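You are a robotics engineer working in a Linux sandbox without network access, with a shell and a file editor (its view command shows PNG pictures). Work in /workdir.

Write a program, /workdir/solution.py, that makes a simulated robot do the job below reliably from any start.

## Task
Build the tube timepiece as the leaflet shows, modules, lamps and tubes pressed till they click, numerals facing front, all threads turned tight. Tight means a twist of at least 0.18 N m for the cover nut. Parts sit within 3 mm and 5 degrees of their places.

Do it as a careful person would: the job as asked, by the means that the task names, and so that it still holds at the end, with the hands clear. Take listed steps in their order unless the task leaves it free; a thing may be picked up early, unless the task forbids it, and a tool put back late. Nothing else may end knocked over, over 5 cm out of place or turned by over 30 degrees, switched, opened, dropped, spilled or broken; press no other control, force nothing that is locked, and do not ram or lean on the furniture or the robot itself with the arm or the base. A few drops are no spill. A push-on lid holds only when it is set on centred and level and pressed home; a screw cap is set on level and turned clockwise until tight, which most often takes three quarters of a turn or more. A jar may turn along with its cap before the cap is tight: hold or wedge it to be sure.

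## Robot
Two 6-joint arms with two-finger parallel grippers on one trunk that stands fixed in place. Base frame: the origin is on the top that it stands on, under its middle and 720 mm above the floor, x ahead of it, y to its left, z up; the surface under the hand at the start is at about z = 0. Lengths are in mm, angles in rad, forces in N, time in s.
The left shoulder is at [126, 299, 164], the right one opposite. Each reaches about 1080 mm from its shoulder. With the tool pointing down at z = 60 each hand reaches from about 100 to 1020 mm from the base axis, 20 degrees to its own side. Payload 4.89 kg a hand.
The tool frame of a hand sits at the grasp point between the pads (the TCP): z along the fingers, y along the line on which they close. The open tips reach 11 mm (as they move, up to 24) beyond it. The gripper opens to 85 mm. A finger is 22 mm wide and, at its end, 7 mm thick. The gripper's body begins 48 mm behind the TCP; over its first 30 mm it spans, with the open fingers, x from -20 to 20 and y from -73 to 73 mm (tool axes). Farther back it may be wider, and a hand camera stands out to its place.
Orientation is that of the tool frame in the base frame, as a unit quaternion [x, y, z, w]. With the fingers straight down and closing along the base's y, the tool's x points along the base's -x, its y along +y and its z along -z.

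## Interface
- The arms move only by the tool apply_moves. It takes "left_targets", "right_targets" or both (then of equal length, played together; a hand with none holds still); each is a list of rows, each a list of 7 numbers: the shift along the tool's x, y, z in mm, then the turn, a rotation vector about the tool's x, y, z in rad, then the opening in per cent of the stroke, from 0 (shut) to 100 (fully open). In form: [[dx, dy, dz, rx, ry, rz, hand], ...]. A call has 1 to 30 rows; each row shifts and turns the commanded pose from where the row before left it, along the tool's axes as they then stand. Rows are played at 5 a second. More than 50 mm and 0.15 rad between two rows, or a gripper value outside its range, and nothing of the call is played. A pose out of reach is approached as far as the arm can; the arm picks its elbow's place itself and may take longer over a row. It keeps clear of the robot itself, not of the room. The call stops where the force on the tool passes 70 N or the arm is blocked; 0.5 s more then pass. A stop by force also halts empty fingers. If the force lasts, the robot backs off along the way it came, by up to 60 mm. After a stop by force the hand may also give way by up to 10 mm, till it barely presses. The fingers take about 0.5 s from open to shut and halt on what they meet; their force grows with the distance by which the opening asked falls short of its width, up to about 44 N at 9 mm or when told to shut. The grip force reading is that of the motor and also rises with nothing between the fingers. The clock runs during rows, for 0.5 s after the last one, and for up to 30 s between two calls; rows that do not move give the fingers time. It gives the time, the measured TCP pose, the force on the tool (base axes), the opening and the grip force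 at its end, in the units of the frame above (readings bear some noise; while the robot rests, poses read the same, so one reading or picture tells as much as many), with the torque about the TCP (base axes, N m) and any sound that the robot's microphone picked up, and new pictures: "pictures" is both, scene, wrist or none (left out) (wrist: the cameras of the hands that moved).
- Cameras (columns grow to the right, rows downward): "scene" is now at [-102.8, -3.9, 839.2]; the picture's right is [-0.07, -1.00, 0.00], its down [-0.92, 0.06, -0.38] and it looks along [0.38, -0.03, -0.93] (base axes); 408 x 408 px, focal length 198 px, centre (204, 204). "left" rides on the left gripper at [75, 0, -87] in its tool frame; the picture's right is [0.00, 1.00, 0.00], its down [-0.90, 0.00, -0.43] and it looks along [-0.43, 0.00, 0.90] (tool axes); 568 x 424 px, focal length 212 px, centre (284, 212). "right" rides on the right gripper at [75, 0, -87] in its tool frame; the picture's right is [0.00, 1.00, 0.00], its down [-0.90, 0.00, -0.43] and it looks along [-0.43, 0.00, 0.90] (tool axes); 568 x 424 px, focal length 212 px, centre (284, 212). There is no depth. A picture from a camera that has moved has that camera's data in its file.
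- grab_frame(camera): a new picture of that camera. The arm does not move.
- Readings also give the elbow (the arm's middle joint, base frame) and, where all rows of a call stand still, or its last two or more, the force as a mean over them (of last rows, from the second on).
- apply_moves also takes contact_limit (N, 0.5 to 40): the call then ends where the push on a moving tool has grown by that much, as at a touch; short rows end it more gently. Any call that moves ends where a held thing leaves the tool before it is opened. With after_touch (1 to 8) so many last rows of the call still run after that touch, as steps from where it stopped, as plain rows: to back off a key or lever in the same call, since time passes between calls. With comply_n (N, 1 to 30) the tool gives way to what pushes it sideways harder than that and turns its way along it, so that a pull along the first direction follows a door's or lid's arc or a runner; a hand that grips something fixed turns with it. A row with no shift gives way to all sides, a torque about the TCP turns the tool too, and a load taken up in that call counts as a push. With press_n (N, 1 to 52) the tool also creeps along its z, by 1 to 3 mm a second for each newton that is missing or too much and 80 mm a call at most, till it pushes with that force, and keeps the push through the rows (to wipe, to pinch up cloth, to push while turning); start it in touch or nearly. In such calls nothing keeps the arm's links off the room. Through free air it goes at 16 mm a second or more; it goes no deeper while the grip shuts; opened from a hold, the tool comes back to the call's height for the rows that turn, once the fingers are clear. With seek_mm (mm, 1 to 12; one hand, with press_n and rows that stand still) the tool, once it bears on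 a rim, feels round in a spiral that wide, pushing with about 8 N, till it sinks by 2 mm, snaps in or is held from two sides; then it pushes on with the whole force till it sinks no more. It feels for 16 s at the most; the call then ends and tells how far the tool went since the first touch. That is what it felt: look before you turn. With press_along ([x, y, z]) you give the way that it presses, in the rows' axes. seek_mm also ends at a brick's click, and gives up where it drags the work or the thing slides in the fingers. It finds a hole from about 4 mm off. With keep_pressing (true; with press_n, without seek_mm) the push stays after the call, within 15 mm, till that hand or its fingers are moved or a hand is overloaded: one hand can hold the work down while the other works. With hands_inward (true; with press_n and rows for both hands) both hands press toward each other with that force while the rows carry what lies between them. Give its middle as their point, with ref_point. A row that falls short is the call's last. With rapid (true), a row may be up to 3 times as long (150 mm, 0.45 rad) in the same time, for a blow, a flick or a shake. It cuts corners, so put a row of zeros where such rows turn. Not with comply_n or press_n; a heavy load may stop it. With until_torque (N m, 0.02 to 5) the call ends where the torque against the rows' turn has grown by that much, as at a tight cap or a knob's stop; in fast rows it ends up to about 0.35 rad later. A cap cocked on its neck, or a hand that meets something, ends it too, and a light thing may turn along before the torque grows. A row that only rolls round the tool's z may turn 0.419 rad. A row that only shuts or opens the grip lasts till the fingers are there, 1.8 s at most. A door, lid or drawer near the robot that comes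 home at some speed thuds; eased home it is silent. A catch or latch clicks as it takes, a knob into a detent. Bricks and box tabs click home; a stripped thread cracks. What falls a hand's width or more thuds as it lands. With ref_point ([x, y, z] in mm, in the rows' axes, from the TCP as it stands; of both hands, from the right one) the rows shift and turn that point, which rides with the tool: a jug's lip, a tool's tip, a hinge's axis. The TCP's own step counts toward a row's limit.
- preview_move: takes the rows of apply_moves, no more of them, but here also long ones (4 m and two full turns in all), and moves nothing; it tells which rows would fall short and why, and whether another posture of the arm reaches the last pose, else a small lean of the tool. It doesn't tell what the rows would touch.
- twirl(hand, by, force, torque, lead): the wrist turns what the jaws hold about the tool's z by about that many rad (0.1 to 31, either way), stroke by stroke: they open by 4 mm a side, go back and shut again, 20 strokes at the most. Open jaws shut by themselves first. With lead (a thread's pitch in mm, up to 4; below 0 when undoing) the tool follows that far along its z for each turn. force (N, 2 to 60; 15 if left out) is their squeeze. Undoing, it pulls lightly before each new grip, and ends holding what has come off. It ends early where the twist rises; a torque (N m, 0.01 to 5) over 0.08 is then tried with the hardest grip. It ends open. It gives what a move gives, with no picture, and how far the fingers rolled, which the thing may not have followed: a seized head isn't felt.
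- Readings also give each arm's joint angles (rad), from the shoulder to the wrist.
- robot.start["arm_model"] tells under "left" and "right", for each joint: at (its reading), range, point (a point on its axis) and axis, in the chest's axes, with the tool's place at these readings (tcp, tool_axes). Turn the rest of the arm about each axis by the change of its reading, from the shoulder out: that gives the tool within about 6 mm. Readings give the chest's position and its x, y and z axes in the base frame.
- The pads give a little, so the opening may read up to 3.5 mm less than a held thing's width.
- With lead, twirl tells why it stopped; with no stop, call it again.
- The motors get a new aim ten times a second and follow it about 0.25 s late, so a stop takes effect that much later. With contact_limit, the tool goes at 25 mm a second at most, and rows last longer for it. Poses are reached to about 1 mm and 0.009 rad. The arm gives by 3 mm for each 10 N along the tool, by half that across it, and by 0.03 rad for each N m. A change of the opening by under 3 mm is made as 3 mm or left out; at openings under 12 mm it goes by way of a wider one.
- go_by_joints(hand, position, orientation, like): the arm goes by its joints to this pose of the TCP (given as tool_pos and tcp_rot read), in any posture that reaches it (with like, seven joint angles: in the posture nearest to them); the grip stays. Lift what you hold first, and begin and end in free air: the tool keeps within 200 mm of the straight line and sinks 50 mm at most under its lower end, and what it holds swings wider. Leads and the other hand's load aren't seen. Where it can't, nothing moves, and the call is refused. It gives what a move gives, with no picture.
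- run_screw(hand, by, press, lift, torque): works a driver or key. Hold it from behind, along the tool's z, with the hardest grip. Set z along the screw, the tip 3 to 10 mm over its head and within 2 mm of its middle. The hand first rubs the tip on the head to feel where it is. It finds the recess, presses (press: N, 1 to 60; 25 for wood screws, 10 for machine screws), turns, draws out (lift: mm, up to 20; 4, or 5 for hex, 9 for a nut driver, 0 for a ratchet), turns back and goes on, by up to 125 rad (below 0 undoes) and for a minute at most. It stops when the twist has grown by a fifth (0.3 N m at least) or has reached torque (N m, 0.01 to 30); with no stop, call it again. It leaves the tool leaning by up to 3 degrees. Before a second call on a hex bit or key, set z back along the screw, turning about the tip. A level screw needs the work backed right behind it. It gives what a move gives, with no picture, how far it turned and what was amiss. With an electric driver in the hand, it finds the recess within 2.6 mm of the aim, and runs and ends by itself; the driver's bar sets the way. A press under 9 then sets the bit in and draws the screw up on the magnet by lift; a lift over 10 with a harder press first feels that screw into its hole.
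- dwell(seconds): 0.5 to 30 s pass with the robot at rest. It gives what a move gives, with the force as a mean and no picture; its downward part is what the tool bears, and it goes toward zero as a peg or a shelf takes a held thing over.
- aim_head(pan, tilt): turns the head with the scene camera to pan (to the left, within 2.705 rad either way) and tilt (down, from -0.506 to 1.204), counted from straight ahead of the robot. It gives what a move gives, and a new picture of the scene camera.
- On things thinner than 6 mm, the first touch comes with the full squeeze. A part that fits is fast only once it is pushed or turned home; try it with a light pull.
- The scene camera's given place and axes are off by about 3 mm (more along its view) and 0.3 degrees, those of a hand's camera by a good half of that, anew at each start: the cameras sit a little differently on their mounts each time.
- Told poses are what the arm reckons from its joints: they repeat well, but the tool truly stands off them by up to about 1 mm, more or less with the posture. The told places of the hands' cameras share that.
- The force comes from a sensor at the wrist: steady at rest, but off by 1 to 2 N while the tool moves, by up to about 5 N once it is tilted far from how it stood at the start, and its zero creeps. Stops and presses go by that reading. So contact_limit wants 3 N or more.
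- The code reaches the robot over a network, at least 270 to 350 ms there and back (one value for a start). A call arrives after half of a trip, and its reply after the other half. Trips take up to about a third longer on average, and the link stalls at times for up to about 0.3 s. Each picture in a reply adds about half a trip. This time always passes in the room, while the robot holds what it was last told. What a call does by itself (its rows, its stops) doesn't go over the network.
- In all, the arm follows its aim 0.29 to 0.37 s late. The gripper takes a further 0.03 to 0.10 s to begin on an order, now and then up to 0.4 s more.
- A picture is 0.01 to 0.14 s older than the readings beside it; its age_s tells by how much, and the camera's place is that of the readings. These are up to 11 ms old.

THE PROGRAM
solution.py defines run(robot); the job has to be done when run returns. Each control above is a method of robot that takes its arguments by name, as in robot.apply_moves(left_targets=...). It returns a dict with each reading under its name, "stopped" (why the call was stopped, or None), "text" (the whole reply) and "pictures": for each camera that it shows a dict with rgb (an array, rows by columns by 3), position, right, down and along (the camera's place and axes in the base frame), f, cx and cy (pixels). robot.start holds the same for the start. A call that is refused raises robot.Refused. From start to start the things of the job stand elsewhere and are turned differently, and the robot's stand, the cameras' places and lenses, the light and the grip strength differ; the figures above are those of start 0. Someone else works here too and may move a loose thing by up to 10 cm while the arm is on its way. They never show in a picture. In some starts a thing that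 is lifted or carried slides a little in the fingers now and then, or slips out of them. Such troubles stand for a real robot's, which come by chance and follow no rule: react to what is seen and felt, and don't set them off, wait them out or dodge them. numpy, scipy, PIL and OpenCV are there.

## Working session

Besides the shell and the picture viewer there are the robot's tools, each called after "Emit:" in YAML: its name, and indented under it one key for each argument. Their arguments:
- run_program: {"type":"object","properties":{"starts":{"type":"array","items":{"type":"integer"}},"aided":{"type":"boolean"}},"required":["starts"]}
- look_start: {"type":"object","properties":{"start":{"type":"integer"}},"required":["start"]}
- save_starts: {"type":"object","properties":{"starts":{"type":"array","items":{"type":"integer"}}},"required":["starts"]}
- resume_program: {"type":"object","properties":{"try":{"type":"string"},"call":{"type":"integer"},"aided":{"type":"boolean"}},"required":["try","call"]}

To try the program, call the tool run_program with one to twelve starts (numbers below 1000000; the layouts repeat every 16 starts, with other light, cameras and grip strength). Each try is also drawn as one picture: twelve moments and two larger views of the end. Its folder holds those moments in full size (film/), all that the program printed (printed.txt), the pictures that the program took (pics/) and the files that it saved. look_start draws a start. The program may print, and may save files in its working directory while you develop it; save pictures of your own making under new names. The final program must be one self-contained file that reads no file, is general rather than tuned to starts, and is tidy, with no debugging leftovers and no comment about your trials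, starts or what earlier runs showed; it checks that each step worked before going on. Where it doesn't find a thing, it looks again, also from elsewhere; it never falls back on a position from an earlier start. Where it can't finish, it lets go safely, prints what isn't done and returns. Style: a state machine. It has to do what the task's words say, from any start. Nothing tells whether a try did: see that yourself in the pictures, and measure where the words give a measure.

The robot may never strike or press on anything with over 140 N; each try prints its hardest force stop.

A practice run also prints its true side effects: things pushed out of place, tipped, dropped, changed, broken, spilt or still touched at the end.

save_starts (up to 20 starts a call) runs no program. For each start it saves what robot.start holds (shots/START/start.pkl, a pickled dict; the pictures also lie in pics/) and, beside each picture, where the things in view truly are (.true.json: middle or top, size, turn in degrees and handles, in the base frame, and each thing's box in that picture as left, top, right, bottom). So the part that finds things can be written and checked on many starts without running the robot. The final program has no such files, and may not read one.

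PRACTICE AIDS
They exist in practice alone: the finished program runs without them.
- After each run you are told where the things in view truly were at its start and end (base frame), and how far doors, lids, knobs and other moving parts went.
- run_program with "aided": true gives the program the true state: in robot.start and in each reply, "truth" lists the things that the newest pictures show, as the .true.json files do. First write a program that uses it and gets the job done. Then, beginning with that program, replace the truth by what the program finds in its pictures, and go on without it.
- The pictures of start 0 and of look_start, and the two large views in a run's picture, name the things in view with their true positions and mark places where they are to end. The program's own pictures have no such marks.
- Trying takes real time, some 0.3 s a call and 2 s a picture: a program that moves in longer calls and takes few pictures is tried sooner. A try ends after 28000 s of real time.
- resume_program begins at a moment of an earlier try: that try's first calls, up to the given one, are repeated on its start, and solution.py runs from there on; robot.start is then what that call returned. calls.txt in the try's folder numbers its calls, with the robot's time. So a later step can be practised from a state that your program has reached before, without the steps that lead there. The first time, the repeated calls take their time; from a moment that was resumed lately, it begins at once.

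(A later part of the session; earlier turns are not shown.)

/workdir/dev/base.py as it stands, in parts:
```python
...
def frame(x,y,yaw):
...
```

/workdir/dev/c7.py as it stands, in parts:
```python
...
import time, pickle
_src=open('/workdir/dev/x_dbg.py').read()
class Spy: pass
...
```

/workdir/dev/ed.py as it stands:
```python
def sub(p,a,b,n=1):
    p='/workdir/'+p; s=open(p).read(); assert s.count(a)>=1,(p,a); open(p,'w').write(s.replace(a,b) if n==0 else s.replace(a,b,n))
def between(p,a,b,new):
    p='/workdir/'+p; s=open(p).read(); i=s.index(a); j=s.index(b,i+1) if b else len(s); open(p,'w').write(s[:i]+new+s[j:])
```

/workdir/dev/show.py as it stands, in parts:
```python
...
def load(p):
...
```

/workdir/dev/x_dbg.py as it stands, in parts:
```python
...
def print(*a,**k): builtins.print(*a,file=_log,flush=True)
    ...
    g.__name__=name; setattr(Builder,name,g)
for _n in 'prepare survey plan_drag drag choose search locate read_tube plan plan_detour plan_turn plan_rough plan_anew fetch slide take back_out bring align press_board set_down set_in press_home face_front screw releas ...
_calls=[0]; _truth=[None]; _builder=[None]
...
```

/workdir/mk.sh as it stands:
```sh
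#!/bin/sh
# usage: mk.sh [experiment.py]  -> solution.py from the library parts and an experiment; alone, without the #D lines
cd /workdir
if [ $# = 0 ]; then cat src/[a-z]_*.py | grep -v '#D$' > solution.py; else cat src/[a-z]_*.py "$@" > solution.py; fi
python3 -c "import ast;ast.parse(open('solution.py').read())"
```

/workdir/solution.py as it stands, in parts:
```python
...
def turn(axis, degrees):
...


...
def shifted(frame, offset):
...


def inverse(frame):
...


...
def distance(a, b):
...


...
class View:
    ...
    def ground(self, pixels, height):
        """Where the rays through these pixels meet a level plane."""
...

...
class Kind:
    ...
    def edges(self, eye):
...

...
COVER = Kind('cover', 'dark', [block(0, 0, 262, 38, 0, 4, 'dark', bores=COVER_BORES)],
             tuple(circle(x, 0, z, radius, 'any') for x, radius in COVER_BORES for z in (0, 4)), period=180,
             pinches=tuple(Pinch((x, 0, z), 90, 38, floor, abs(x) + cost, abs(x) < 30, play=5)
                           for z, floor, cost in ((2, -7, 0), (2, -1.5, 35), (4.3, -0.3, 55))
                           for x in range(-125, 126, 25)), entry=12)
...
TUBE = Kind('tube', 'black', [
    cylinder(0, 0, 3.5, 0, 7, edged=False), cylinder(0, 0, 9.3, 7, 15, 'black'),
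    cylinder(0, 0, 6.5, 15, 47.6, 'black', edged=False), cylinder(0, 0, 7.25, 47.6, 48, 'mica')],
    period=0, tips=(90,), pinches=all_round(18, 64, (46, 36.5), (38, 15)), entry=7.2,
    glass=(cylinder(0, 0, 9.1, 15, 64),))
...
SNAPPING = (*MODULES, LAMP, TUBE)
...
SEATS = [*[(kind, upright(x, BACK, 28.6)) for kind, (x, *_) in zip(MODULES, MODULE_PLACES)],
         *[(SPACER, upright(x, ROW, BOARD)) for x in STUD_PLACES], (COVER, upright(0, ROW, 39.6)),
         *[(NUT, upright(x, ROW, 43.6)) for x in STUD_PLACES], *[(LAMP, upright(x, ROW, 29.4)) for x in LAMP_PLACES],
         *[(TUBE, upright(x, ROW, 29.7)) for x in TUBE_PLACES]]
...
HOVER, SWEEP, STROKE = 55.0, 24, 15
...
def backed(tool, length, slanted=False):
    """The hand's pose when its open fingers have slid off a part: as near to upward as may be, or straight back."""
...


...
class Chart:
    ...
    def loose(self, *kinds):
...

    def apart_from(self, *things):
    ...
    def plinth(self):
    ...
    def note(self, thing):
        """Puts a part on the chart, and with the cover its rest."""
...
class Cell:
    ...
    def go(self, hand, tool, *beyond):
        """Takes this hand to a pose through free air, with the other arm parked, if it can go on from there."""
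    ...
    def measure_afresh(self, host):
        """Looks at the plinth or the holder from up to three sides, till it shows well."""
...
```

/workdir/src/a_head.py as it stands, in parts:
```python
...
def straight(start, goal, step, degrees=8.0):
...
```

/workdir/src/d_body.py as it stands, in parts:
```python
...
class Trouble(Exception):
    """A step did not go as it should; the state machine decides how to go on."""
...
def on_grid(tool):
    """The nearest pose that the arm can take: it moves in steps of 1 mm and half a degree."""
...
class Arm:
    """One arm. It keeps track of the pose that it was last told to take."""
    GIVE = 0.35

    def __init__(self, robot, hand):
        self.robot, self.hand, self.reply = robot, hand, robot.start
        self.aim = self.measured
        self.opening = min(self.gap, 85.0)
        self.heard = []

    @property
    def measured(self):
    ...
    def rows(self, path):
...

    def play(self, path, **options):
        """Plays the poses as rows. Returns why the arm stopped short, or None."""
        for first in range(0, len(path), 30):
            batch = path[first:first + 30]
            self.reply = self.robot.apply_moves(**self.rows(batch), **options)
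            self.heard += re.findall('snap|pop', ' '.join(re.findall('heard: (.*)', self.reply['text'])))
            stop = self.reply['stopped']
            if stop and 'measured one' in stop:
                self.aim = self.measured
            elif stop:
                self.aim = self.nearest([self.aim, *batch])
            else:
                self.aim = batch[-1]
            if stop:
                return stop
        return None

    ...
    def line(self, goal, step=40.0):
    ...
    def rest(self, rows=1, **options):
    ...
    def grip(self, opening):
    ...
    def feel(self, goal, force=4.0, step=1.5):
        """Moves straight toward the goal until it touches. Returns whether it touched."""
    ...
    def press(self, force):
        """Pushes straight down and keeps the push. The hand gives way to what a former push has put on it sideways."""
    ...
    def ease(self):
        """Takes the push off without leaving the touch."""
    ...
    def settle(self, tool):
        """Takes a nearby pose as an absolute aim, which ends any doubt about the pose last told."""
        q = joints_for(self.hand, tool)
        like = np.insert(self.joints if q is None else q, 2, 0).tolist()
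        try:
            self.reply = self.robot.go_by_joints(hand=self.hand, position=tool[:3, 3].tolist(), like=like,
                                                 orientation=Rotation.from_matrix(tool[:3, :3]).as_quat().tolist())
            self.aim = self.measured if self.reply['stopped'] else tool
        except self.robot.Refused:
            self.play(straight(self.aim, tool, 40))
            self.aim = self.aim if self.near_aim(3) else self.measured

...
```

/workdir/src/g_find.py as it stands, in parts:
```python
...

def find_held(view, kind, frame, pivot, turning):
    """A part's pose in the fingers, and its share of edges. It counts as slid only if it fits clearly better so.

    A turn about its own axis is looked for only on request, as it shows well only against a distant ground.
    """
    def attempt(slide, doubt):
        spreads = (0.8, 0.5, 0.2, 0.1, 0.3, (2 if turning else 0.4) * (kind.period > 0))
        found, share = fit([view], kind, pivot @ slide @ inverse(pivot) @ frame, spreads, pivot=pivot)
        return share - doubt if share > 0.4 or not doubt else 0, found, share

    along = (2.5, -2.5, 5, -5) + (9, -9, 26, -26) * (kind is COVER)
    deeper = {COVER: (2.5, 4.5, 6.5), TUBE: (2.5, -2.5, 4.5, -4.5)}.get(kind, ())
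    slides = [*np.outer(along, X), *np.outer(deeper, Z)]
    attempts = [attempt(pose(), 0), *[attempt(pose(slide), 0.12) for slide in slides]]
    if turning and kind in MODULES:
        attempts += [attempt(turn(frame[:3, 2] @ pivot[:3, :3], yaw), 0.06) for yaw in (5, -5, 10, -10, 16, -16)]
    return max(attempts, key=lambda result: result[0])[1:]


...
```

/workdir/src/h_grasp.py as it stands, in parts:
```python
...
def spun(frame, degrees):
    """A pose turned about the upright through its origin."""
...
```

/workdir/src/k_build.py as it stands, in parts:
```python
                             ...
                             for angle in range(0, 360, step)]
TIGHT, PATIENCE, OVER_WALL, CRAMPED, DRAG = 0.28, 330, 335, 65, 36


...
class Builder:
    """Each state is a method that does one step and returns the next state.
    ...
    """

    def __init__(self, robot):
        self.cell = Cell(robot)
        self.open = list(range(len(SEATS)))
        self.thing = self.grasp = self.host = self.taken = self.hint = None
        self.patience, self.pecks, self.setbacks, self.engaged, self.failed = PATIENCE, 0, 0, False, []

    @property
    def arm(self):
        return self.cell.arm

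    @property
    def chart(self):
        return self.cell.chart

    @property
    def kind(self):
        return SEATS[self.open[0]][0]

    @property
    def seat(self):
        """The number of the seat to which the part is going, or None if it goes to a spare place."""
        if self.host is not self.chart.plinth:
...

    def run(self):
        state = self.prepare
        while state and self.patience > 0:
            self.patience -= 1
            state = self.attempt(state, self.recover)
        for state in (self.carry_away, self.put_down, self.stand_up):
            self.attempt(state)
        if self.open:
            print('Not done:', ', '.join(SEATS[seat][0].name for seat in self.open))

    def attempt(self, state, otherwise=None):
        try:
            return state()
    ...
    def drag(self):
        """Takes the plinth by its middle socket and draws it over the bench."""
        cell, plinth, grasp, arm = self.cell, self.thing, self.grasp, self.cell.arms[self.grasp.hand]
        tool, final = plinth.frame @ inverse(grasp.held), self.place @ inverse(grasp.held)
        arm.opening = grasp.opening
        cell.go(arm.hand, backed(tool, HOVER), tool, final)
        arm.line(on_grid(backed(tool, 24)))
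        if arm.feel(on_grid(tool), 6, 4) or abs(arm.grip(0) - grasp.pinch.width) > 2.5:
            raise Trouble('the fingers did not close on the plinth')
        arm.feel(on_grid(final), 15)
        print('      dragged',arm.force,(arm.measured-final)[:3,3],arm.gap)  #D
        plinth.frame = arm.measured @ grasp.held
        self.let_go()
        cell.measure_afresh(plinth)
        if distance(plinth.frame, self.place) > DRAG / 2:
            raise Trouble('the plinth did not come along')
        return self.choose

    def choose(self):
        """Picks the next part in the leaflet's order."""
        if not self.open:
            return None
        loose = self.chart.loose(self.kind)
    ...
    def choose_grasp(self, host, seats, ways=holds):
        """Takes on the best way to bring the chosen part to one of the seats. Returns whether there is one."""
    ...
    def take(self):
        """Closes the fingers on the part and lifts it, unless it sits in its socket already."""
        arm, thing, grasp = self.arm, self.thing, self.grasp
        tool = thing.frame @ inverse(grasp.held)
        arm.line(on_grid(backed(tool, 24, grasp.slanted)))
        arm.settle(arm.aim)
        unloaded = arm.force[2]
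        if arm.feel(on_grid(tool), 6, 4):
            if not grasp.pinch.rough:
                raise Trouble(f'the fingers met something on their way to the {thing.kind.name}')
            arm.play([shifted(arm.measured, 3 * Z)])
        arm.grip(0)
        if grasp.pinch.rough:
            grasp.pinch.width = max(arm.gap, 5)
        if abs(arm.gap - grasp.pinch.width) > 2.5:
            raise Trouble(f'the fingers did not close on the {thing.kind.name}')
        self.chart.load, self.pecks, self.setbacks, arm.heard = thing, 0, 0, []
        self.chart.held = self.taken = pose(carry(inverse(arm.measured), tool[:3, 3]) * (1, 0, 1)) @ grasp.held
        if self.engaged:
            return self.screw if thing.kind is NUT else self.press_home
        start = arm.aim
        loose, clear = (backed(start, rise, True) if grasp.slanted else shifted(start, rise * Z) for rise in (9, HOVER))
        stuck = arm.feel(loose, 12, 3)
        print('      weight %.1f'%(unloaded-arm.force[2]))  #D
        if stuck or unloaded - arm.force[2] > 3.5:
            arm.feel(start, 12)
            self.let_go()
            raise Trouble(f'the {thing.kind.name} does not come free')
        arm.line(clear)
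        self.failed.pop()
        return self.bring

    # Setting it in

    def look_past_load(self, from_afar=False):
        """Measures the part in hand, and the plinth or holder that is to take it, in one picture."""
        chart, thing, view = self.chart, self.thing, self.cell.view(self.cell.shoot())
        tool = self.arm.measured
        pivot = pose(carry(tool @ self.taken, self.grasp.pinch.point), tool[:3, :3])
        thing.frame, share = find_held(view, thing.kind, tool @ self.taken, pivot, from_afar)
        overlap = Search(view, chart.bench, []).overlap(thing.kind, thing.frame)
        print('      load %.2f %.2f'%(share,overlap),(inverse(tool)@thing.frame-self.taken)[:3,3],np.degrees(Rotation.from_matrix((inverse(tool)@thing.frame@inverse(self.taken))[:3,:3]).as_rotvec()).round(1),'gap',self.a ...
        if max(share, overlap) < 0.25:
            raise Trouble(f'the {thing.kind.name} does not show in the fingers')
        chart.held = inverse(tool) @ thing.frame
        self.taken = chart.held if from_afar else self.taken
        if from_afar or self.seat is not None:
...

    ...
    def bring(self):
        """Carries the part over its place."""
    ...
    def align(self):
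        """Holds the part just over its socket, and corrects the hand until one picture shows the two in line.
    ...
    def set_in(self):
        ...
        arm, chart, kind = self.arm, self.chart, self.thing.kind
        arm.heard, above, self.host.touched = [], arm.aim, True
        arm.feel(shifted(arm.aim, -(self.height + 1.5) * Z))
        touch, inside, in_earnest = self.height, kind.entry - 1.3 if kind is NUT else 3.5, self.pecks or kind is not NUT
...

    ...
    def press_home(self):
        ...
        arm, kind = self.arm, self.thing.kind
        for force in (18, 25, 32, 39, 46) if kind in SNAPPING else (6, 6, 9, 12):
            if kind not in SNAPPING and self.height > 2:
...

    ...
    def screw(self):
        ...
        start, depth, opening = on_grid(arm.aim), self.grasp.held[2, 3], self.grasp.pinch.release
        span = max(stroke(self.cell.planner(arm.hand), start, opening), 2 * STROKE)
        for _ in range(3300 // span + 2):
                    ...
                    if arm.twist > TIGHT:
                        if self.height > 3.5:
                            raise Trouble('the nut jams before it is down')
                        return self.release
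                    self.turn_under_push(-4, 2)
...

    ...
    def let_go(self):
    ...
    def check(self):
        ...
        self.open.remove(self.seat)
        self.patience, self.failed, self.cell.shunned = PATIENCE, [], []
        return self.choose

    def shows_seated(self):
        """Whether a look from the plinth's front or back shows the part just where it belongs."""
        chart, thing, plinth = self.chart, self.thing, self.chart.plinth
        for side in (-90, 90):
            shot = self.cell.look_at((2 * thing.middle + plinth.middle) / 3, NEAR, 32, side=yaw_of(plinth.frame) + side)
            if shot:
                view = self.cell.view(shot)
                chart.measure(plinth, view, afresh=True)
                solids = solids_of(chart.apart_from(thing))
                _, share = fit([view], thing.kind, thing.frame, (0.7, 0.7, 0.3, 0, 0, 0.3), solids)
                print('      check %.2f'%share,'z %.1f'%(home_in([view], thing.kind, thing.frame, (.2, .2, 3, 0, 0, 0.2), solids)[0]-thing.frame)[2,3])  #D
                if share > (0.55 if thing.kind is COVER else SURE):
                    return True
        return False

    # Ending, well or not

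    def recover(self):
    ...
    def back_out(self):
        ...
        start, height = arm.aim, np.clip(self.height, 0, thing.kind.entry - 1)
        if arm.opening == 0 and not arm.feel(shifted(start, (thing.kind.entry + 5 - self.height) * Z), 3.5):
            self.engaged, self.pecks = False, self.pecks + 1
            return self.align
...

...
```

```bash
cd /workdir && cat > dev/v5.py <<'E'
import pickle,numpy as np
np.set_printoptions(precision=2,suppress=True,linewidth=200)
O=sum([pickle.load(open('dev/v4_%d.pkl'%k,'rb')) for k in (0,1)],[])
O=[o for o in O if '052_start109' not in o[0]]
for first in (True,False):
    S=[o for o in O if o[2]==first and o[3] is not None]
    print('first',first,len(S))
    for doubt in (0,0.04,0.08,0.12,0.2,9):
        E=[]
        for run,shot,f,true,res in S:
            k=np.argmax([r[0]-(doubt if i else 0) if r[0]>0.4 or not i else 0 for i,r in enumerate(res)])
            E.append(res[k][1]-true)
        E=np.array(E); print(doubt,'|x|>1.2: %d  >1.8: %d  max %.1f; |z|>2: %d'%((abs(E[:,0])>1.2).sum(),(abs(E[:,0])>1.8).sum(),abs(E[:,0]).max(),(abs(E[:,2])>2).sum()),E.mean(0),E.std(0))
print('real sags')
for run,shot,f,true,res in O:
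    if true is not None and true[2]>1.7 and f: print(run,shot,true,' '.join('%.2f(%.1f)'%(r[0],r[1][0]) for r in res))
print('claims w/o truth or false')
for run,shot,f,true,res in O:
    if (true is None or true[2]<=1.7) and max(res[1][0],res[2][0])>res[0][0]+0.04 and f: print(run,shot,true,' '.join('%.2f(%.1f)'%(r[0],r[1][0]) for r in res))
for o in O:
    if o[0]=='068_start170' and o[1] in(99,100): print(o[0],o[1],' '.join('%.2f(%.1f)'%(r[0],r[1][0]) for r in o[4]))
E
python3 dev/v5.py
```

```text
first True 203
0 |x|>1.2: 41  >1.8: 12  max 2.8; |z|>2: 51 [-0.22 -0.06  0.79] [0.9  0.43 1.11]
0.04 |x|>1.2: 22  >1.8: 7  max 2.4; |z|>2: 21 [ 0.12 -0.06  0.31] [0.76 0.44 0.87]
0.08 |x|>1.2: 16  >1.8: 3  max 2.4; |z|>2: 7 [ 0.27 -0.06  0.07] [0.62 0.44 0.69]
0.12 |x|>1.2: 17  >1.8: 5  max 2.4; |z|>2: 6 [ 0.32 -0.06  0.  ] [0.61 0.44 0.63]
0.2 |x|>1.2: 17  >1.8: 5  max 2.4; |z|>2: 6 [ 0.32 -0.06  0.  ] [0.61 0.44 0.63]
9 |x|>1.2: 17  >1.8: 5  max 2.4; |z|>2: 6 [ 0.33 -0.06 -0.02] [0.6  0.44 0.63]
first False 289
0 |x|>1.2: 19  >1.8: 1  max 2.2; |z|>2: 6 [ 0.26 -0.06  0.1 ] [0.55 0.45 0.56]
0.04 |x|>1.2: 19  >1.8: 1  max 2.2; |z|>2: 4 [ 0.29 -0.06  0.04] [0.53 0.45 0.54]
0.08 |x|>1.2: 20  >1.8: 2  max 2.3; |z|>2: 4 [ 0.33 -0.05 -0.01] [0.53 0.45 0.55]
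0.12 |x|>1.2: 20  >1.8: 2  max 2.3; |z|>2: 4 [ 0.33 -0.05 -0.01] [0.53 0.45 0.55]
0.2 |x|>1.2: 20  >1.8: 2  max 2.3; |z|>2: 4 [ 0.33 -0.05 -0.01] [0.53 0.45 0.55]
9 |x|>1.2: 21  >1.8: 2  max 2.3; |z|>2: 7 [ 0.34 -0.05 -0.06] [0.52 0.45 0.64]
real sags
051_start107 110 [-0.17 -0.09  1.9 ] 0.51(1.1) 0.58(-0.6) 0.52(-1.8)
052_start104 104 [-0.05 -0.24  3.  ] 0.38(1.9) 0.47(0.3) 0.48(-0.9)
058_start113 96 [0.02 0.39 2.4 ] 0.43(2.0) 0.48(0.2) 0.42(-1.1)
066_start2 83 [ 0.22 -0.53  2.31] 0.46(0.7) 0.65(0.2) 0.70(-1.0)
058_start118 99 [-0.73  0.41  2.2 ] 0.52(1.6) 0.53(-0.1) 0.55(-1.5)
058_start122 97 [-0.21  0.04  2.2 ] 0.49(1.9) 0.51(0.3) 0.47(-1.0)
066_start15 98 [0.38 0.1  4.39] 0.52(-0.9) 0.53(1.2) 0.60(-0.2)
claims w/o truth or false
051_start100 146 [ 0.27  0.07 -0.3 ] 0.37(0.9) 0.42(-0.9) 0.37(-1.9)
051_start103 79 [-0.37  0.06  0.5 ] 0.35(0.5) 0.45(-1.3) 0.22(0.5)
051_start105 78 [-0.2   0.28 -0.59] 0.52(-0.1) 0.63(-1.8) 0.35(0.9)
051_start105 101 [-0.57  0.23  0.2 ] 0.51(0.1) 0.55(-1.6) 0.29(0.1)
051_start107 106 [-0.29  0.15  0.1 ] 0.55(-0.0) 0.63(-1.8) 0.34(0.3)
052_start100 115 [-0.16  0.27 -0.5 ] 0.38(0.2) 0.46(-1.6) 0.29(1.7)
063_start132 93 None 0.52(0.6) 0.57(-1.2) 0.35(0.6)
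063_start136 91 None 0.46(0.3) 0.52(-1.4) 0.28(1.3)
063_start138 109 None 0.51(0.3) 0.55(-1.4) 0.28(-0.4)
063_start138 114 None 0.39(0.5) 0.43(-1.5) 0.34(1.5)
064_start148 81 None 0.46(-0.0) 0.53(-1.7) 0.31(0.2)
064_start148 93 None 0.45(0.1) 0.52(-1.7) 0.22(0.7)
066_start13 85 [-0.6  -0.27  0.49] 0.31(0.9) 0.36(-1.0) 0.23(1.2)
066_start8 96 [-0.26 -0.3  -0.2 ] 0.40(0.4) 0.45(-1.3) 0.19(0.1)
068_start172 88 None 0.60(-0.4) 0.66(-2.1) 0.36(-0.1)
068_start172 92 None 0.58(0.0) 0.65(-1.7) 0.37(0.2)
051_start110 83 [ 0.48 -0.    1.6 ] 0.56(1.6) 0.61(-0.1) 0.64(-1.5)
051_start110 97 [ 0.04 -0.17 -0.5 ] 0.59(-0.1) 0.64(-1.8) 0.24(0.6)
052_start102 138 [-0.24 -0.17 -0.4 ] 0.69(0.6) 0.73(-1.1) 0.37(-0.5)
052_start102 184 [ 0.12 -0.45 -0.3 ] 0.57(-0.1) 0.63(-1.8) 0.34(0.4)
052_start96 95 [ 0.57  0.21 -0.  ] 0.56(-0.3) 0.63(-1.9) 0.30(-0.2)
058_start120 83 [-0.02  0.01  0.2 ] 0.47(0.7) 0.52(-1.1) 0.30(1.0)
058_start120 93 [-0.77 -0.4   1.1 ] 0.47(1.3) 0.57(-0.4) 0.58(-1.7)
058_start120 98 [-0.19  0.33 -0.2 ] 0.52(0.3) 0.56(-1.3) 0.28(-0.4)
058_start125 86 [ 0.15  0.05 -0.3 ] 0.55(0.2) 0.63(-1.5) 0.36(0.4)
058_start125 95 [0.58 0.22 0.2 ] 0.52(0.5) 0.59(-1.1) 0.35(-0.1)
058_start128 103 [-0.45 -0.65 -0.4 ] 0.35(0.2) 0.41(-1.4) 0.12(-0.0)
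063_start133 89 None 0.23(-0.9) 0.46(0.5) 0.45(-0.9)
063_start137 79 None 0.52(0.4) 0.58(-1.3) 0.31(0.5)
063_start137 89 None 0.54(0.4) 0.60(-1.3) 0.39(-0.0)
063_start137 94 None 0.31(0.7) 0.46(0.7) 0.41(-0.6)
064_start141 89 None 0.57(0.0) 0.65(-1.7) 0.35(-0.6)
064_start145 89 None 0.73(-0.2) 0.78(-1.8) 0.31(-1.0)
064_start145 102 None 0.38(2.0) 0.45(0.3) 0.49(-1.1)
064_start147 83 None 0.63(-0.2) 0.67(-1.9) 0.36(-0.5)
064_start147 88 None 0.53(0.7) 0.59(-1.0) 0.33(-0.2)
064_start147 92 None 0.56(0.7) 0.60(-1.0) 0.57(-2.0)
064_start152 89 None 0.46(0.4) 0.51(-1.3) 0.25(0.9)
064_start152 93 None 0.60(-0.1) 0.70(-1.8) 0.37(-0.5)
064_start152 103 None 0.60(-0.1) 0.66(-1.8) 0.30(0.1)
064_start155 102 None 0.40(0.5) 0.46(-1.1) 0.43(-2.2)
066_start15 110 [ 0.31  0.02 -0.2 ] 0.57(-0.2) 0.62(-1.9) 0.41(0.1)
068_start170 88 None 0.43(1.9) 0.52(0.8) 0.52(-0.5)
068_start170 99 None 0.26(0.9) 0.48(-0.0) 0.39(-1.3)
068_start170 99 0.26(0.9) 0.48(-0.0) 0.39(-1.3)
068_start170 100 0.46(1.6) 0.42(0.0) 0.36(-1.1)
```

```bash
cd /workdir && cat > dev/e1.py <<'E'
exec(open('/workdir/dev/ed.py').read())
sub('src/g_find.py','''def find_held(view, kind, frame, pivot, turning):
    """A part's pose in the fingers, and its share of edges. It counts as slid only if it fits clearly better so.

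    A turn about its own axis is looked for only on request, as it shows well only against a distant ground.
    """''','''def find_held(view, kind, frame, pivot, turning, dim):
    """A part's pose in the fingers, and its share of edges. It counts as slid only if it fits clearly better so.

    A turn about its own axis is looked for only on request, as it shows well only against a distant ground.
    Where the part shows but dimly against its ground, it is only tried further down, the way its weight draws it.
    """''')
sub('src/g_find.py','''    along = (2.5, -2.5, 5, -5) + (9, -9, 26, -26) * (kind is COVER)
''','''    up, along = frame[:3, 2] @ pivot[:3, :3], (2.5, -2.5, 5, -5) + (9, -9, 26, -26) * (kind is COVER)
''')
sub('src/g_find.py','''    slides = [*np.outer(along, X), *np.outer(deeper, Z)]
''','''    slides = np.outer((-2.5, -4.5), up) if dim else [*np.outer(along, X), *np.outer(deeper, Z)]
''')
sub('src/g_find.py','attempt(turn(frame[:3, 2] @ pivot[:3, :3], yaw), 0.06)','attempt(turn(up, yaw), 0.06)')
sub('src/k_build.py','''        thing.frame, share = find_held(view, thing.kind, tool @ self.taken, pivot, from_afar)
''','''        over_cover = thing.kind is TUBE and self.seat is not None
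        thing.frame, share = find_held(view, thing.kind, tool @ self.taken, pivot, from_afar, over_cover)
''')

sub('src/d_body.py','''    """One arm. It keeps track of the pose that it was last told to take."""''',
'''    """One arm. It keeps track of the pose that it was last told to take, and of the clicks that its moves made."""''')
sub('src/d_body.py','''        self.heard = []

''','''        self.heard, self.sounds = [], Counter()

''')
sub('src/d_body.py','''    def play(self, path, **options):''','''    def note(self, reply):
        heard = re.findall('snap|pop', ' '.join(re.findall('heard: (.*)', reply['text'])))
        self.reply, self.heard, self.sounds = reply, self.heard + heard, self.sounds + Counter(heard)

    def play(self, path, **options):''')
sub('src/d_body.py','''            self.reply = self.robot.apply_moves(**self.rows(batch), **options)
            self.heard += re.findall('snap|pop', ' '.join(re.findall('heard: (.*)', self.reply['text'])))
''','''            self.note(self.robot.apply_moves(**self.rows(batch), **options))
''')
sub('src/d_body.py','''            self.reply = self.robot.go_by_joints(hand=self.hand, position=tool[:3, 3].tolist(), like=like,
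                                                 orientation=Rotation.from_matrix(tool[:3, :3]).as_quat().tolist())
''','''            self.note(self.robot.go_by_joints(hand=self.hand, position=tool[:3, 3].tolist(), like=like,
                                              orientation=Rotation.from_matrix(tool[:3, :3]).as_quat().tolist()))
''')

sub('src/k_build.py','''TIGHT, PATIENCE, OVER_WALL, CRAMPED, DRAG = 0.28, 330, 335, 65, 36
''','''PUSHES = (18, 25, 32, 39, 46)
TIGHT, PATIENCE, OVER_WALL, CRAMPED, DRAG = 0.28, 330, 335, 65, 36
''')
sub('src/k_build.py','for force in (18, 25, 32, 39, 46) if kind','for force in PUSHES if kind')
sub('src/k_build.py','''        self.open = list(range(len(SEATS)))
        self.thing = self.grasp = self.host = self.taken = self.hint = None
        self.patience, self.pecks, self.setbacks, self.engaged, self.failed = PATIENCE, 0, 0, False, []
''','''        self.open, self.failed, self.neighbours = list(range(len(SEATS))), [], []
        self.thing = self.grasp = self.host = self.taken = self.hint = self.free_force = None
        self.patience, self.pecks, self.setbacks, self.engaged = PATIENCE, 0, 0, False
''')
sub('src/k_build.py','''    def run(self):
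        state = self.prepare''','''    @property
    def popped(self):
        """Whether the clicks so far tell that one of the seated parts has popped loose again."""
        fast = sum(arm.sounds['snap'] - arm.sounds['pop'] for arm in self.cell.arms.values())
        return fast < sum(kind in SNAPPING for seat, (kind, _) in enumerate(SEATS) if seat not in self.open)

    def run(self):
        state = self.prepare''')
sub('src/k_build.py','''            print('Not done:', ', '.join(SEATS[seat][0].name for seat in self.open))
''','''            print('Not done:', ', '.join(SEATS[seat][0].name for seat in self.open))
        if self.popped:
            print('Not done: a part that has popped loose is not pressed home again')
''')
sub('src/k_build.py','''        cell, plinth, grasp, arm = self.cell, self.thing, self.grasp, self.cell.arms[self.grasp.hand]
        tool, final = plinth.frame @ inverse(grasp.held), self.place @ inverse(grasp.held)
        arm.opening = grasp.opening
        cell.go(arm.hand, backed(tool, HOVER), tool, final)
        arm.line(on_grid(backed(tool, 24)))
        if arm.feel(on_grid(tool), 6, 4) or abs(arm.grip(0) - grasp.pinch.width) > 2.5:
            raise Trouble('the fingers did not close on the plinth')
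        arm.feel(on_grid(final), 15)
        print('      dragged',arm.force,(arm.measured-final)[:3,3],arm.gap)  #D
        plinth.frame = arm.measured @ grasp.held
        self.let_go()
        cell.measure_afresh(plinth)
        if distance(plinth.frame, self.place) > DRAG / 2:
            raise Trouble('the plinth did not come along')
        return self.choose

    def choose(self):
        """Picks the next part in the leaflet's order."""
        if not self.open:
''','''        plinth, final = self.thing, self.place @ inverse(self.grasp.held)
        self.lay_hold(final)
        self.arm.feel(on_grid(final), 15)
        print('      dragged',self.arm.force,(self.arm.measured-final)[:3,3],self.arm.gap)  #D
        plinth.frame = self.arm.measured @ self.grasp.held
        self.let_go()
        self.cell.measure_afresh(plinth)
        if distance(plinth.frame, self.place) > DRAG / 2:
            raise Trouble('the plinth did not come along')
        return self.choose

    def lay_hold(self, *beyond):
        """Closes the fingers on the plinth or on a part that is seated on it."""
        arm, tool = self.cell.arms[self.grasp.hand], self.thing.frame @ inverse(self.grasp.held)
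        arm.opening = self.grasp.opening
        self.cell.go(arm.hand, backed(tool, HOVER), tool, *beyond)
        arm.line(on_grid(backed(tool, 24)))
        if arm.feel(on_grid(tool), 6, 4) or abs(arm.grip(0) - self.grasp.pinch.width) > 2.5:
            raise Trouble(f'the fingers did not close on the {self.thing.kind.name}')

    def choose(self):
        """Picks the next part in the leaflet's order, once all those before it are fast."""
        if self.popped and self.neighbours:
            return self.mend
        if not self.open:
''')
sub('src/k_build.py','''        unloaded = arm.force[2]
''','''        self.free_force = arm.force[2]
''')
sub('src/k_build.py','''        print('      weight %.1f'%(unloaded-arm.force[2]))  #D
        if stuck or unloaded - arm.force[2] > 3.5:
''','''        if stuck or self.weighs_too_much():
''')
sub('src/k_build.py','''        self.failed.pop()
        return self.bring

''','''        self.failed.pop()
        return self.bring

    def weighs_too_much(self):
        """Whether the hand lifts more than a single part: a holder or the plinth with it, if only by one end."""
        self.arm.rest(3)
        print('      weight %.1f'%(self.free_force - self.arm.force[2]))  #D
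        return self.free_force - self.arm.force[2] > 1.8

''')
sub('src/k_build.py','''        arm.heard, above, self.host.touched = [], arm.aim, True
''','''        arm.heard, above, self.free_force, self.host.touched = [], arm.aim, arm.force[2], True
''')
sub('src/k_build.py','''start, opening), 2 * STROKE)''','''start, opening), 5 * STROKE)''')
sub('src/k_build.py','''                        if self.height > 3.5:
                            raise Trouble('the nut jams before it is down')
''','')
sub('src/k_build.py','''        self.patience, self.failed, self.cell.shunned = PATIENCE, [], []
        return self.choose
''','''        self.patience, self.failed, self.cell.shunned = PATIENCE, [], []
        others = [other for other in self.chart.apart_from(thing) if other.seated and other.kind in SNAPPING]
        self.neighbours = sorted(others, key=lambda other: np.linalg.norm(other.middle - thing.middle))[:3]
        return self.choose

    def mend(self):
        """Presses on one of the parts next to the last one, to learn by its click whether it had popped loose."""
        self.thing = self.neighbours.pop(0)
        self.cell.measure_afresh(self.chart.plinth)
        if self.choose_grasp(self.chart.plinth, [(0, self.thing.frame)]):
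            self.lay_hold()
            for force in PUSHES:
                self.arm.press(force)
                print('      mend',force,self.arm.force,self.arm.sounds)  #D
                if not self.popped:
                    break
            self.arm.ease()
            self.let_go()
        return self.choose
''')
sub('src/k_build.py','''        if arm.opening == 0 and not arm.feel(shifted(start, (thing.kind.entry + 5 - self.height) * Z), 3.5):
''','''        clear = shifted(start, (thing.kind.entry + 5 - self.height) * Z)
        if arm.opening == 0 and not arm.feel(clear, 3.5) and not self.weighs_too_much():
''')
sub('dev/x_dbg.py',"release check recover","release check mend recover")
E
cp -r src bak/c18b; python3 dev/e1.py && ./mk.sh && awk 'length>120' solution.py; grep -n "^from\|^import" solution.py
```

```text
7:import itertools
8:import re
9:from collections import Counter
10:from dataclasses import dataclass, replace
11:from functools import cached_property
13:import cv2
14:import numpy as np
15:from scipy import ndimage
16:from scipy.spatial.transform import Rotation
```

```bash
cd /workdir && cat > dev/v6.py <<'E'
import pickle,glob,numpy as np
np.set_printoptions(precision=2,suppress=True,linewidth=200)
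A=[];B=[]
for run in sorted(glob.glob('runs/06[468]*')):
    f=open(run+'/raw.pkl','rb'); R=[]
    try:
        while True: R.append(pickle.load(f))
    except EOFError: pass
    R=[r for r in R if r[1]!='preview_move' and 'left_ft_force' in r[3]]
    for a,b in zip(R,R[1:]):
        if b[1]=='apply_moves' and b[2].get('pictures'):
            h='left' if 'left_targets' in b[2] else 'right'
            (A if a[1]=='go_by_joints' else B).append(a[3][h+'_ft_force'][2]-b[3][h+'_ft_force'][2])
print(len(A),np.percentile(A,[0,1,5,50,95,99,100]))
E
python3 dev/v6.py; grep -B12 -A3 "weight [34]" runs/059_start10/log.txt runs/062_start6/log.txt | cut -c1-170 | grep -v "TRUE\|host\|(z" | cut -d/ -f2- | head -30
```

```text
2264 [-0.6 -0.5 -0.3  0.   0.3  0.5  0.8]
059_start10/log.txt-[search] t 1247.9 call 599 cpu 6.8 
059_start10/log.txt-   shot 111 left t 1259.4 [305. 318.  91.] yaw -150 lean 1
059_start10/log.txt-   shot 112 left t 1266.5 [300. 319.  91.] yaw -45 lean 1
059_start10/log.txt-      cover 0.42 [290. 299.  41.] y51 t8
059_start10/log.txt-      again 0.80
059_start10/log.txt-[locate] t 1266.5 call 607 cpu 14.2 cover [301.92 315.49  25.08] y52 t12 m0.80
059_start10/log.txt-[plan] t 1266.5 call 607 cpu 0.2 left seat 5 cost 35 lean 7/10 open 51
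059_start10/log.txt-   shot 113 left t 1287.9 [311. 312.  97.] yaw 52 lean 7
059_start10/log.txt-      hover 0.853236802666114 [-0.13  0.36  0.  ] 0.09300603971655953
059_start10/log.txt:      weight 3.1
059_start10/log.txt-[take] t 1298.2 call 618 cpu 0.0 
059_start10/log.txt-bring: DROP cover at [200. 251. 135.]
059_start10/log.txt-[recover] t 1311.0 call 624 cpu 0.0 
--
062_start6/log.txt-[recover] t 688.0 call 354 cpu 0.0 
062_start6/log.txt-   shot 56 right t 692.6 [179.  46. 146.] yaw 165 lean 0
062_start6/log.txt-[review] t 692.6 call 358 cpu 0.8 
062_start6/log.txt-   shot 57 right t 697.5 [216.  66. 101.] yaw 165 lean 1
062_start6/log.txt-   shot 58 right t 704.1 [211.  64. 101.] yaw 60 lean 1
062_start6/log.txt-      cover 0.69 [212.  67.  37.] y9 t17
062_start6/log.txt-      again 0.68
062_start6/log.txt-[locate] t 704.1 call 366 cpu 5.9 cover [212.18  66.57  35.03] y9 t17 m0.69
062_start6/log.txt-[plan] t 704.1 call 366 cpu 0.6 right seat 5 cost 121 lean 17/13 open 51
062_start6/log.txt-   shot 59 right t 715.7 [190.  85. 113.] yaw 11 lean 17
062_start6/log.txt-      hover 0.7592943236140968 [-0.27 -0.1   0.  ] 0.03742365370262984
062_start6/log.txt:      weight 4.0
062_start6/log.txt-[take] t 729.5 call 380 cpu 0.0 
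062_start6/log.txt-take: the cover does not come free
062_start6/log.txt-[recover] t 733.8 call 382 cpu 0.0 
```

```bash
cd /workdir && cat > dev/e2.py <<'E'
exec(open('/workdir/dev/ed.py').read())
sub('src/k_build.py','''        return self.free_force - self.arm.force[2] > 1.8
''','''        return self.free_force - self.arm.force[2] > (3.5 if self.thing.kind is COVER else 1.7)
''')
E
python3 dev/e2.py; cat > dev/x_pop.py <<'E'

# harness: knocks the neighbour loose with the sweep of the second tube of a pair; makes one nut seem stuck
_set_in=Builder.set_in; _knocks=[0]
def set_in(self):
    arm=self.arm
    if self.thing.kind in (TUBE,) and self.seat is not None and _knocks[0]<2:
        near=[t for t in self.chart.apart_from() if t.seated and t.kind is TUBE and distance(t.frame,self.place)<30]
        if near:
            _knocks[0]+=1; start=arm.aim; way=(near[0].frame-self.place)[:3,3]; way/=np.linalg.norm(way); before=arm.sounds['pop']
            for mm in (5.5,6.5,7.5,8.5,10):
                arm.play(straight(arm.aim,shifted(start,way*mm),2)); 
                for a in (24,-24,0): arm.play(straight(arm.aim,spun(shifted(start,way*mm),a),5,3),until_torque=0.1)
                if arm.sounds['pop']>before: break
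            arm.settle(start); builtins.print('harness knock',mm,arm.sounds); print('HARNESS knock',mm,arm.sounds); self.host.touched=True
            _knocks[0]+=0; self.skip=True
            return self.bring if _knocks[0]<2 and False else self._after
    return _set_in(self)
def _after(self):
    self.cell.arm.line(shifted(self.arm.aim,40*Z)); self.cell.measure_afresh(self.chart.plinth)
    self.bring(); self.align(); return _set_in(self)
Builder.set_in=set_in; Builder._after=_after
_screw=Builder.screw; _stuck=[0]
def screw(self):
    r=_screw(self)
    if not _stuck[0]: _stuck[0]=1; raise Trouble('HARNESS nut')
    return r
Builder.screw=screw
E
./mk.sh dev/x_dbg.py dev/x_pop.py
```

```text
(no output)
```

Emit:
run_program:
  starts: [0,3,10,12]
  aided: true

```text
start 0: the program ran to its end; ended at 1682 s after 861 calls; force stops 0; side effects: none; picture: runs/069_start0/film.png
truly, at the start (base frame, mm): clock plinth middle [188.0, 87.0, 26.0], turned -124.0 degrees; cover spacer middle [312.0, -278.0, 6.0], turned 169.0 degrees; clock cover middle [374.0, 40.0, 14.0], turned -92.0 degrees; controller module middle [405.0, -255.0, 16.0], turned -92.0 degrees; timekeeper module middle [408.0, -178.0, 16.0], turned -92.0 degrees; cover nut middle [310.0, -215.0, 8.0], turned 75.0 degrees; digit tube middle [307.0, 423.0, 39.0], turned -91.0 degrees; digit tube middle [359.0, 422.0, 39.0], turned -56.0 degrees; digit tube middle [306.0, 373.0, 39.0], turned -111.0 degrees; digit tube middle [358.0, 372.0, 39.0], turned -81.0 degrees; digit tube middle [305.0, 323.0, 39.0], turned -131.0 degrees; digit tube middle [357.0, 322.0, 39.0], turned -76.0 degrees; dot lamp middle [304.0, 273.0, 29.0], turned -91.0 degrees; dot lamp middle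 [356.0, 272.0, 29.0], turned -91.0 degrees; leaflet middle [539.0, -50.0, 133.0], turned -90.0 degrees; cover rest middle [374.0, 40.0, 6.0], turned -92.0 degrees
truly, at the end (base frame, mm): clock plinth middle [188.0, 87.0, 26.0], turned -126.0 degrees; clock cover middle [173.0, 98.0, 42.0], turned 54.0 degrees; supply module middle [252.0, 134.0, 39.0], turned -125.0 degrees; controller module middle [207.0, 73.0, 38.0], turned -126.0 degrees; timekeeper module middle [166.0, 16.0, 38.0], turned -125.0 degrees; cover nut middle [102.0, 1.0, 51.0], turned 68.0 degrees; digit tube middle [180.0, 109.0, 62.0], turned -128.0 degrees; digit tube middle [136.0, 48.0, 62.0], turned -124.0 degrees; digit tube middle [121.0, 27.0, 62.0], turned -125.0 degrees; digit tube middle [165.0, 88.0, 62.0], turned -126.0 degrees; digit tube middle [209.0, 148.0, 62.0], turned -125.0 degrees; dot lamp middle [195.0, 129.0, 52.0], turned -98.0 degrees; dot lamp middle [151.0, 68.0, 52.0], turned 24.0 degrees
harness knock 5.5 Counter({'snap': 9, 'pop': 1})
harness knock 5.5 Counter({'snap': 10, 'pop': 2})

start 3: the program ran to its end; ended at 1793 s after 902 calls; force stops 0; side effects: none; picture: runs/069_start3/film.png
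truly, at the start (base frame, mm): clock plinth middle [220.0, 118.0, 26.0], turned 112.0 degrees; cover spacer middle [263.0, -60.0, 6.0], turned -37.0 degrees; clock cover middle [384.0, 94.0, 14.0], turned -98.0 degrees; supply module middle [405.0, -288.0, 17.0], turned -90.0 degrees; controller module middle [405.0, -218.0, 16.0], turned -90.0 degrees; timekeeper module middle [405.0, -140.0, 16.0], turned -90.0 degrees; cover nut middle [268.0, -101.0, 8.0], turned -23.0 degrees; cover nut middle [351.0, -192.0, 8.0], turned 67.0 degrees; digit tube middle [294.0, 445.0, 39.0], turned -74.0 degrees; digit tube middle [343.0, 460.0, 39.0], turned -39.0 degrees; digit tube middle [308.0, 397.0, 39.0], turned -94.0 degrees; digit tube middle [358.0, 412.0, 39.0], turned -64.0 degrees; digit tube middle [322.0, 349.0, 39.0], turned -114.0 degrees; digit tube middle [372.0, 364.0, 39.0], turned -59.0 degrees; dot lamp middle [336.0, 302.0, 29.0], turned -74.0 degrees; dot lamp middle [386.0, 316.0, 29.0], turned -74.0 degrees
truly, at the end (base frame, mm): clock plinth middle [220.0, 117.0, 26.0], turned 112.0 degrees; clock cover middle [238.0, 125.0, 42.0], turned 111.0 degrees; supply module middle [226.0, 39.0, 39.0], turned 111.0 degrees; controller module middle [198.0, 109.0, 38.0], turned 112.0 degrees; timekeeper module middle [172.0, 174.0, 38.0], turned 112.0 degrees; cover nut middle [194.0, 236.0, 51.0], turned 167.0 degrees; digit tube middle [215.0, 182.0, 62.0], turned 112.0 degrees; digit tube middle [233.0, 136.0, 62.0], turned 112.0 degrees; digit tube middle [243.0, 112.0, 62.0], turned 109.0 degrees; digit tube middle [206.0, 206.0, 62.0], turned 112.0 degrees; dot lamp middle [224.0, 159.0, 52.0], turned -82.0 degrees; dot lamp middle [252.0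, 89.0, 52.0], turned 158.0 degrees
harness knock 5.5 Counter({'snap': 3, 'pop': 1})
harness knock 5.5 Counter({'snap': 4, 'pop': 2})

start 10: the program ran to its end; ended at 2098 s after 998 calls; force stops 0; side effects: none; picture: runs/069_start10/film.png
truly, at the start (base frame, mm): clock plinth middle [174.0, 244.0, 26.0], turned 7.0 degrees; cover spacer middle [246.0, 517.0, 6.0], turned 153.0 degrees; clock cover middle [331.0, 553.0, 14.0], turned -83.0 degrees; supply module middle [355.0, 112.0, 17.0], turned -90.0 degrees; controller module middle [355.0, 182.0, 16.0], turned -90.0 degrees; timekeeper module middle [355.0, 260.0, 16.0], turned -90.0 degrees; cover nut middle [179.0, 445.0, 8.0], turned 152.0 degrees; digit tube middle [201.0, 836.0, 39.0], turned -115.0 degrees; digit tube middle [248.0, 814.0, 39.0], turned -80.0 degrees; digit tube middle [179.0, 791.0, 39.0], turned -135.0 degrees; digit tube middle [226.0, 769.0, 39.0], turned -105.0 degrees; digit tube middle [158.0, 746.0, 39.0], turned -155.0 degrees; digit tube middle [205.0, 724.0, 39.0], turned -100.0 degrees; dot lamp middle [184.0, 679.0, 29.0], turned -115.0 degrees; leaflet middle [491.0, 845.0, 133.0], turned 90.0 degrees; leaflet middle [491.0, -40.0, 133.0], turned 90.0 degrees
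truly, at the end (base frame, mm): clock plinth middle [174.0, 243.0, 26.0], turned 7.0 degrees; clock cover middle [176.0, 225.0, 42.0], turned -173.0 degrees; supply module middle [97.0, 258.0, 39.0], turned 7.0 degrees; controller module middle [171.0, 267.0, 38.0], turned 8.0 degrees; timekeeper module middle [241.0, 276.0, 38.0], turned 8.0 degrees; cover nut middle [58.0, 209.0, 51.0], turned -4.0 degrees; digit tube middle [189.0, 226.0, 62.0], turned 9.0 degrees; digit tube middle [89.0, 213.0, 62.0], turned 7.0 degrees; digit tube middle [115.0, 217.0, 62.0], turned 7.0 degrees; digit tube middle [164.0, 223.0, 62.0], turned 8.0 degrees; dot lamp middle [214.0, 229.0, 52.0], turned 137.0 degrees; dot lamp middle [139.0, 220.0, 52.0], turned 74.0 degrees
harness knock 5.5 Counter({'snap': 4, 'pop': 1})
harness knock 5.5 Counter({'snap': 6, 'pop': 2})

start 12: the program ran to its end; ended at 1860 s after 937 calls; force stops 0; side effects: none; picture: runs/069_start12/film.png
truly, at the start (base frame, mm): clock plinth middle [147.0, 9.0, 26.0], turned -85.0 degrees; cover spacer middle [236.0, 187.0, 6.0], turned -174.0 degrees; clock cover middle [369.0, 82.0, 14.0], turned -80.0 degrees; timekeeper module middle [398.0, -89.0, 9.0], turned 1.0 degrees; digit tube middle [266.0, 397.0, 39.0], turned -66.0 degrees; digit tube middle [313.0, 418.0, 39.0], turned -31.0 degrees; digit tube middle [286.0, 351.0, 39.0], turned -86.0 degrees; digit tube middle [334.0, 373.0, 39.0], turned -56.0 degrees; digit tube middle [307.0, 306.0, 39.0], turned -106.0 degrees; digit tube middle [354.0, 327.0, 39.0], turned -51.0 degrees; dot lamp middle [327.0, 260.0, 29.0], turned -66.0 degrees; dot lamp middle [375.0, 282.0, 29.0], turned -66.0 degrees; leaflet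 middle [539.0, -50.0, 133.0], turned -90.0 degrees; inlet hood middle [725.0, 230.0, 127.0], turned 90.0 degrees; fleece cassette middle [725.0, 230.0, 100.0], turned 90.0 degrees; new cassette middle [725.0, 230.0, 80.0], turned 90.0 degrees
truly, at the end (base frame, mm): clock plinth middle [147.0, 10.0, 26.0], turned -86.0 degrees; clock cover middle [128.0, 9.0, 42.0], turned 94.0 degrees; supply module middle [165.0, 87.0, 39.0], turned -86.0 degrees; controller module middle [170.0, 12.0, 38.0], turned -86.0 degrees; timekeeper module middle [176.0, -58.0, 38.0], turned -85.0 degrees; cover nut middle [136.0, -111.0, 51.0], turned 123.0 degrees; cover nut middle [119.0, 129.0, 51.0], turned 60.0 degrees; dot lamp middle [125.0, 46.0, 52.0], turned -18.0 degrees; dot lamp middle [130.0, -29.0, 52.0], turned 70.0 degrees
harness knock 5.5 Counter({'snap': 7, 'pop': 1})
harness knock 5.5 Counter({'snap': 9, 'pop': 2})
```

```bash
cd /workdir; for s in 0 3 10 12; do echo "== $s"; grep -n "HARNESS\|mend\|back_out\|Not done\|^[a-z_]*: " runs/069_start$s/log.txt | cut -c1-140; grep -h "weight" runs/069_start$s/log.txt | awk '{printf "%s ",$2}'; echo; done
```

```text
== 0
251:screw: HARNESS nut
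257:[back_out] t 813.5 call 402 cpu 0.9 
469:HARNESS knock 5.5 Counter({'snap': 9, 'pop': 1})
518:HARNESS knock 5.5 Counter({'snap': 10, 'pop': 2})
541:      mend 18 [-1.9 -4.7 17.3] Counter({'snap': 12, 'pop': 2})
542:[mend] t 1580.9 call 818 cpu 1.2 
0.9 1.0 1.0 0.4 0.3 1.7 1.4 0.6 0.1 0.1 1.0 1.1 1.1 0.8 1.4 1.6 
== 3
257:screw: HARNESS nut
261:[back_out] t 781.1 call 397 cpu 0.6 
479:HARNESS knock 5.5 Counter({'snap': 3, 'pop': 1})
504:      mend 18 [-2.8 -5.3 18.2] Counter({'snap': 6})
505:[mend] t 1540.0 call 781 cpu 2.4 
525:HARNESS knock 5.5 Counter({'snap': 4, 'pop': 2})
550:      mend 18 [-2.1 -5.2 18.5] Counter({'snap': 7})
551:[mend] t 1699.6 call 860 cpu 1.8 
0.1 0.5 0.3 0.7 0.4 1.2 0.8 0.1 0.1 0.8 1.4 0.9 0.9 0.8 1.7 0.5 
== 10
153:fetch: the spacer is not as it was
291:screw: HARNESS nut
297:[back_out] t 939.5 call 449 cpu 1.0 
482:HARNESS knock 5.5 Counter({'snap': 4, 'pop': 1})
506:      mend 18 [-2.2 -3.2 17.9] Counter({'snap': 2})
508:      mend 25 [-1.5 -6.2 26.5] Counter({'snap': 3})
509:[mend] t 1646.0 call 790 cpu 2.8 
564:HARNESS knock 5.5 Counter({'snap': 6, 'pop': 2})
587:      mend 18 [-3.  -5.9 15.1] Counter({'snap': 4})
588:[mend] t 1903.3 call 911 cpu 2.3 
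0.1 0.9 0.2 -0.5 0.0 1.0 0.4 0.6 1.1 0.8 0.8 0.2 1.0 0.8 0.1 0.2 0.7 
== 12
52:take: the supply module does not come free
116:take: the fingers did not close on the timekeeper module
282:screw: HARNESS nut
288:[back_out] t 920.1 call 452 cpu 0.8 
509:HARNESS knock 5.5 Counter({'snap': 7, 'pop': 1})
537:      mend 18 [-2.  -5.3 18.1] Counter({'snap': 9, 'pop': 1})
538:[mend] t 1657.8 call 827 cpu 1.1 
558:HARNESS knock 5.5 Counter({'snap': 9, 'pop': 2})
586:      mend 18 [-2.1 -5.1 16.1] Counter({'snap': 11, 'pop': 2})
587:[mend] t 1783.9 call 899 cpu 0.9 
1.9 1.3 1.2 1.0 1.4 0.7 0.7 0.6 0.3 0.9 -0.5 1.4 0.6 1.2 0.9 0.3 0.6 
```

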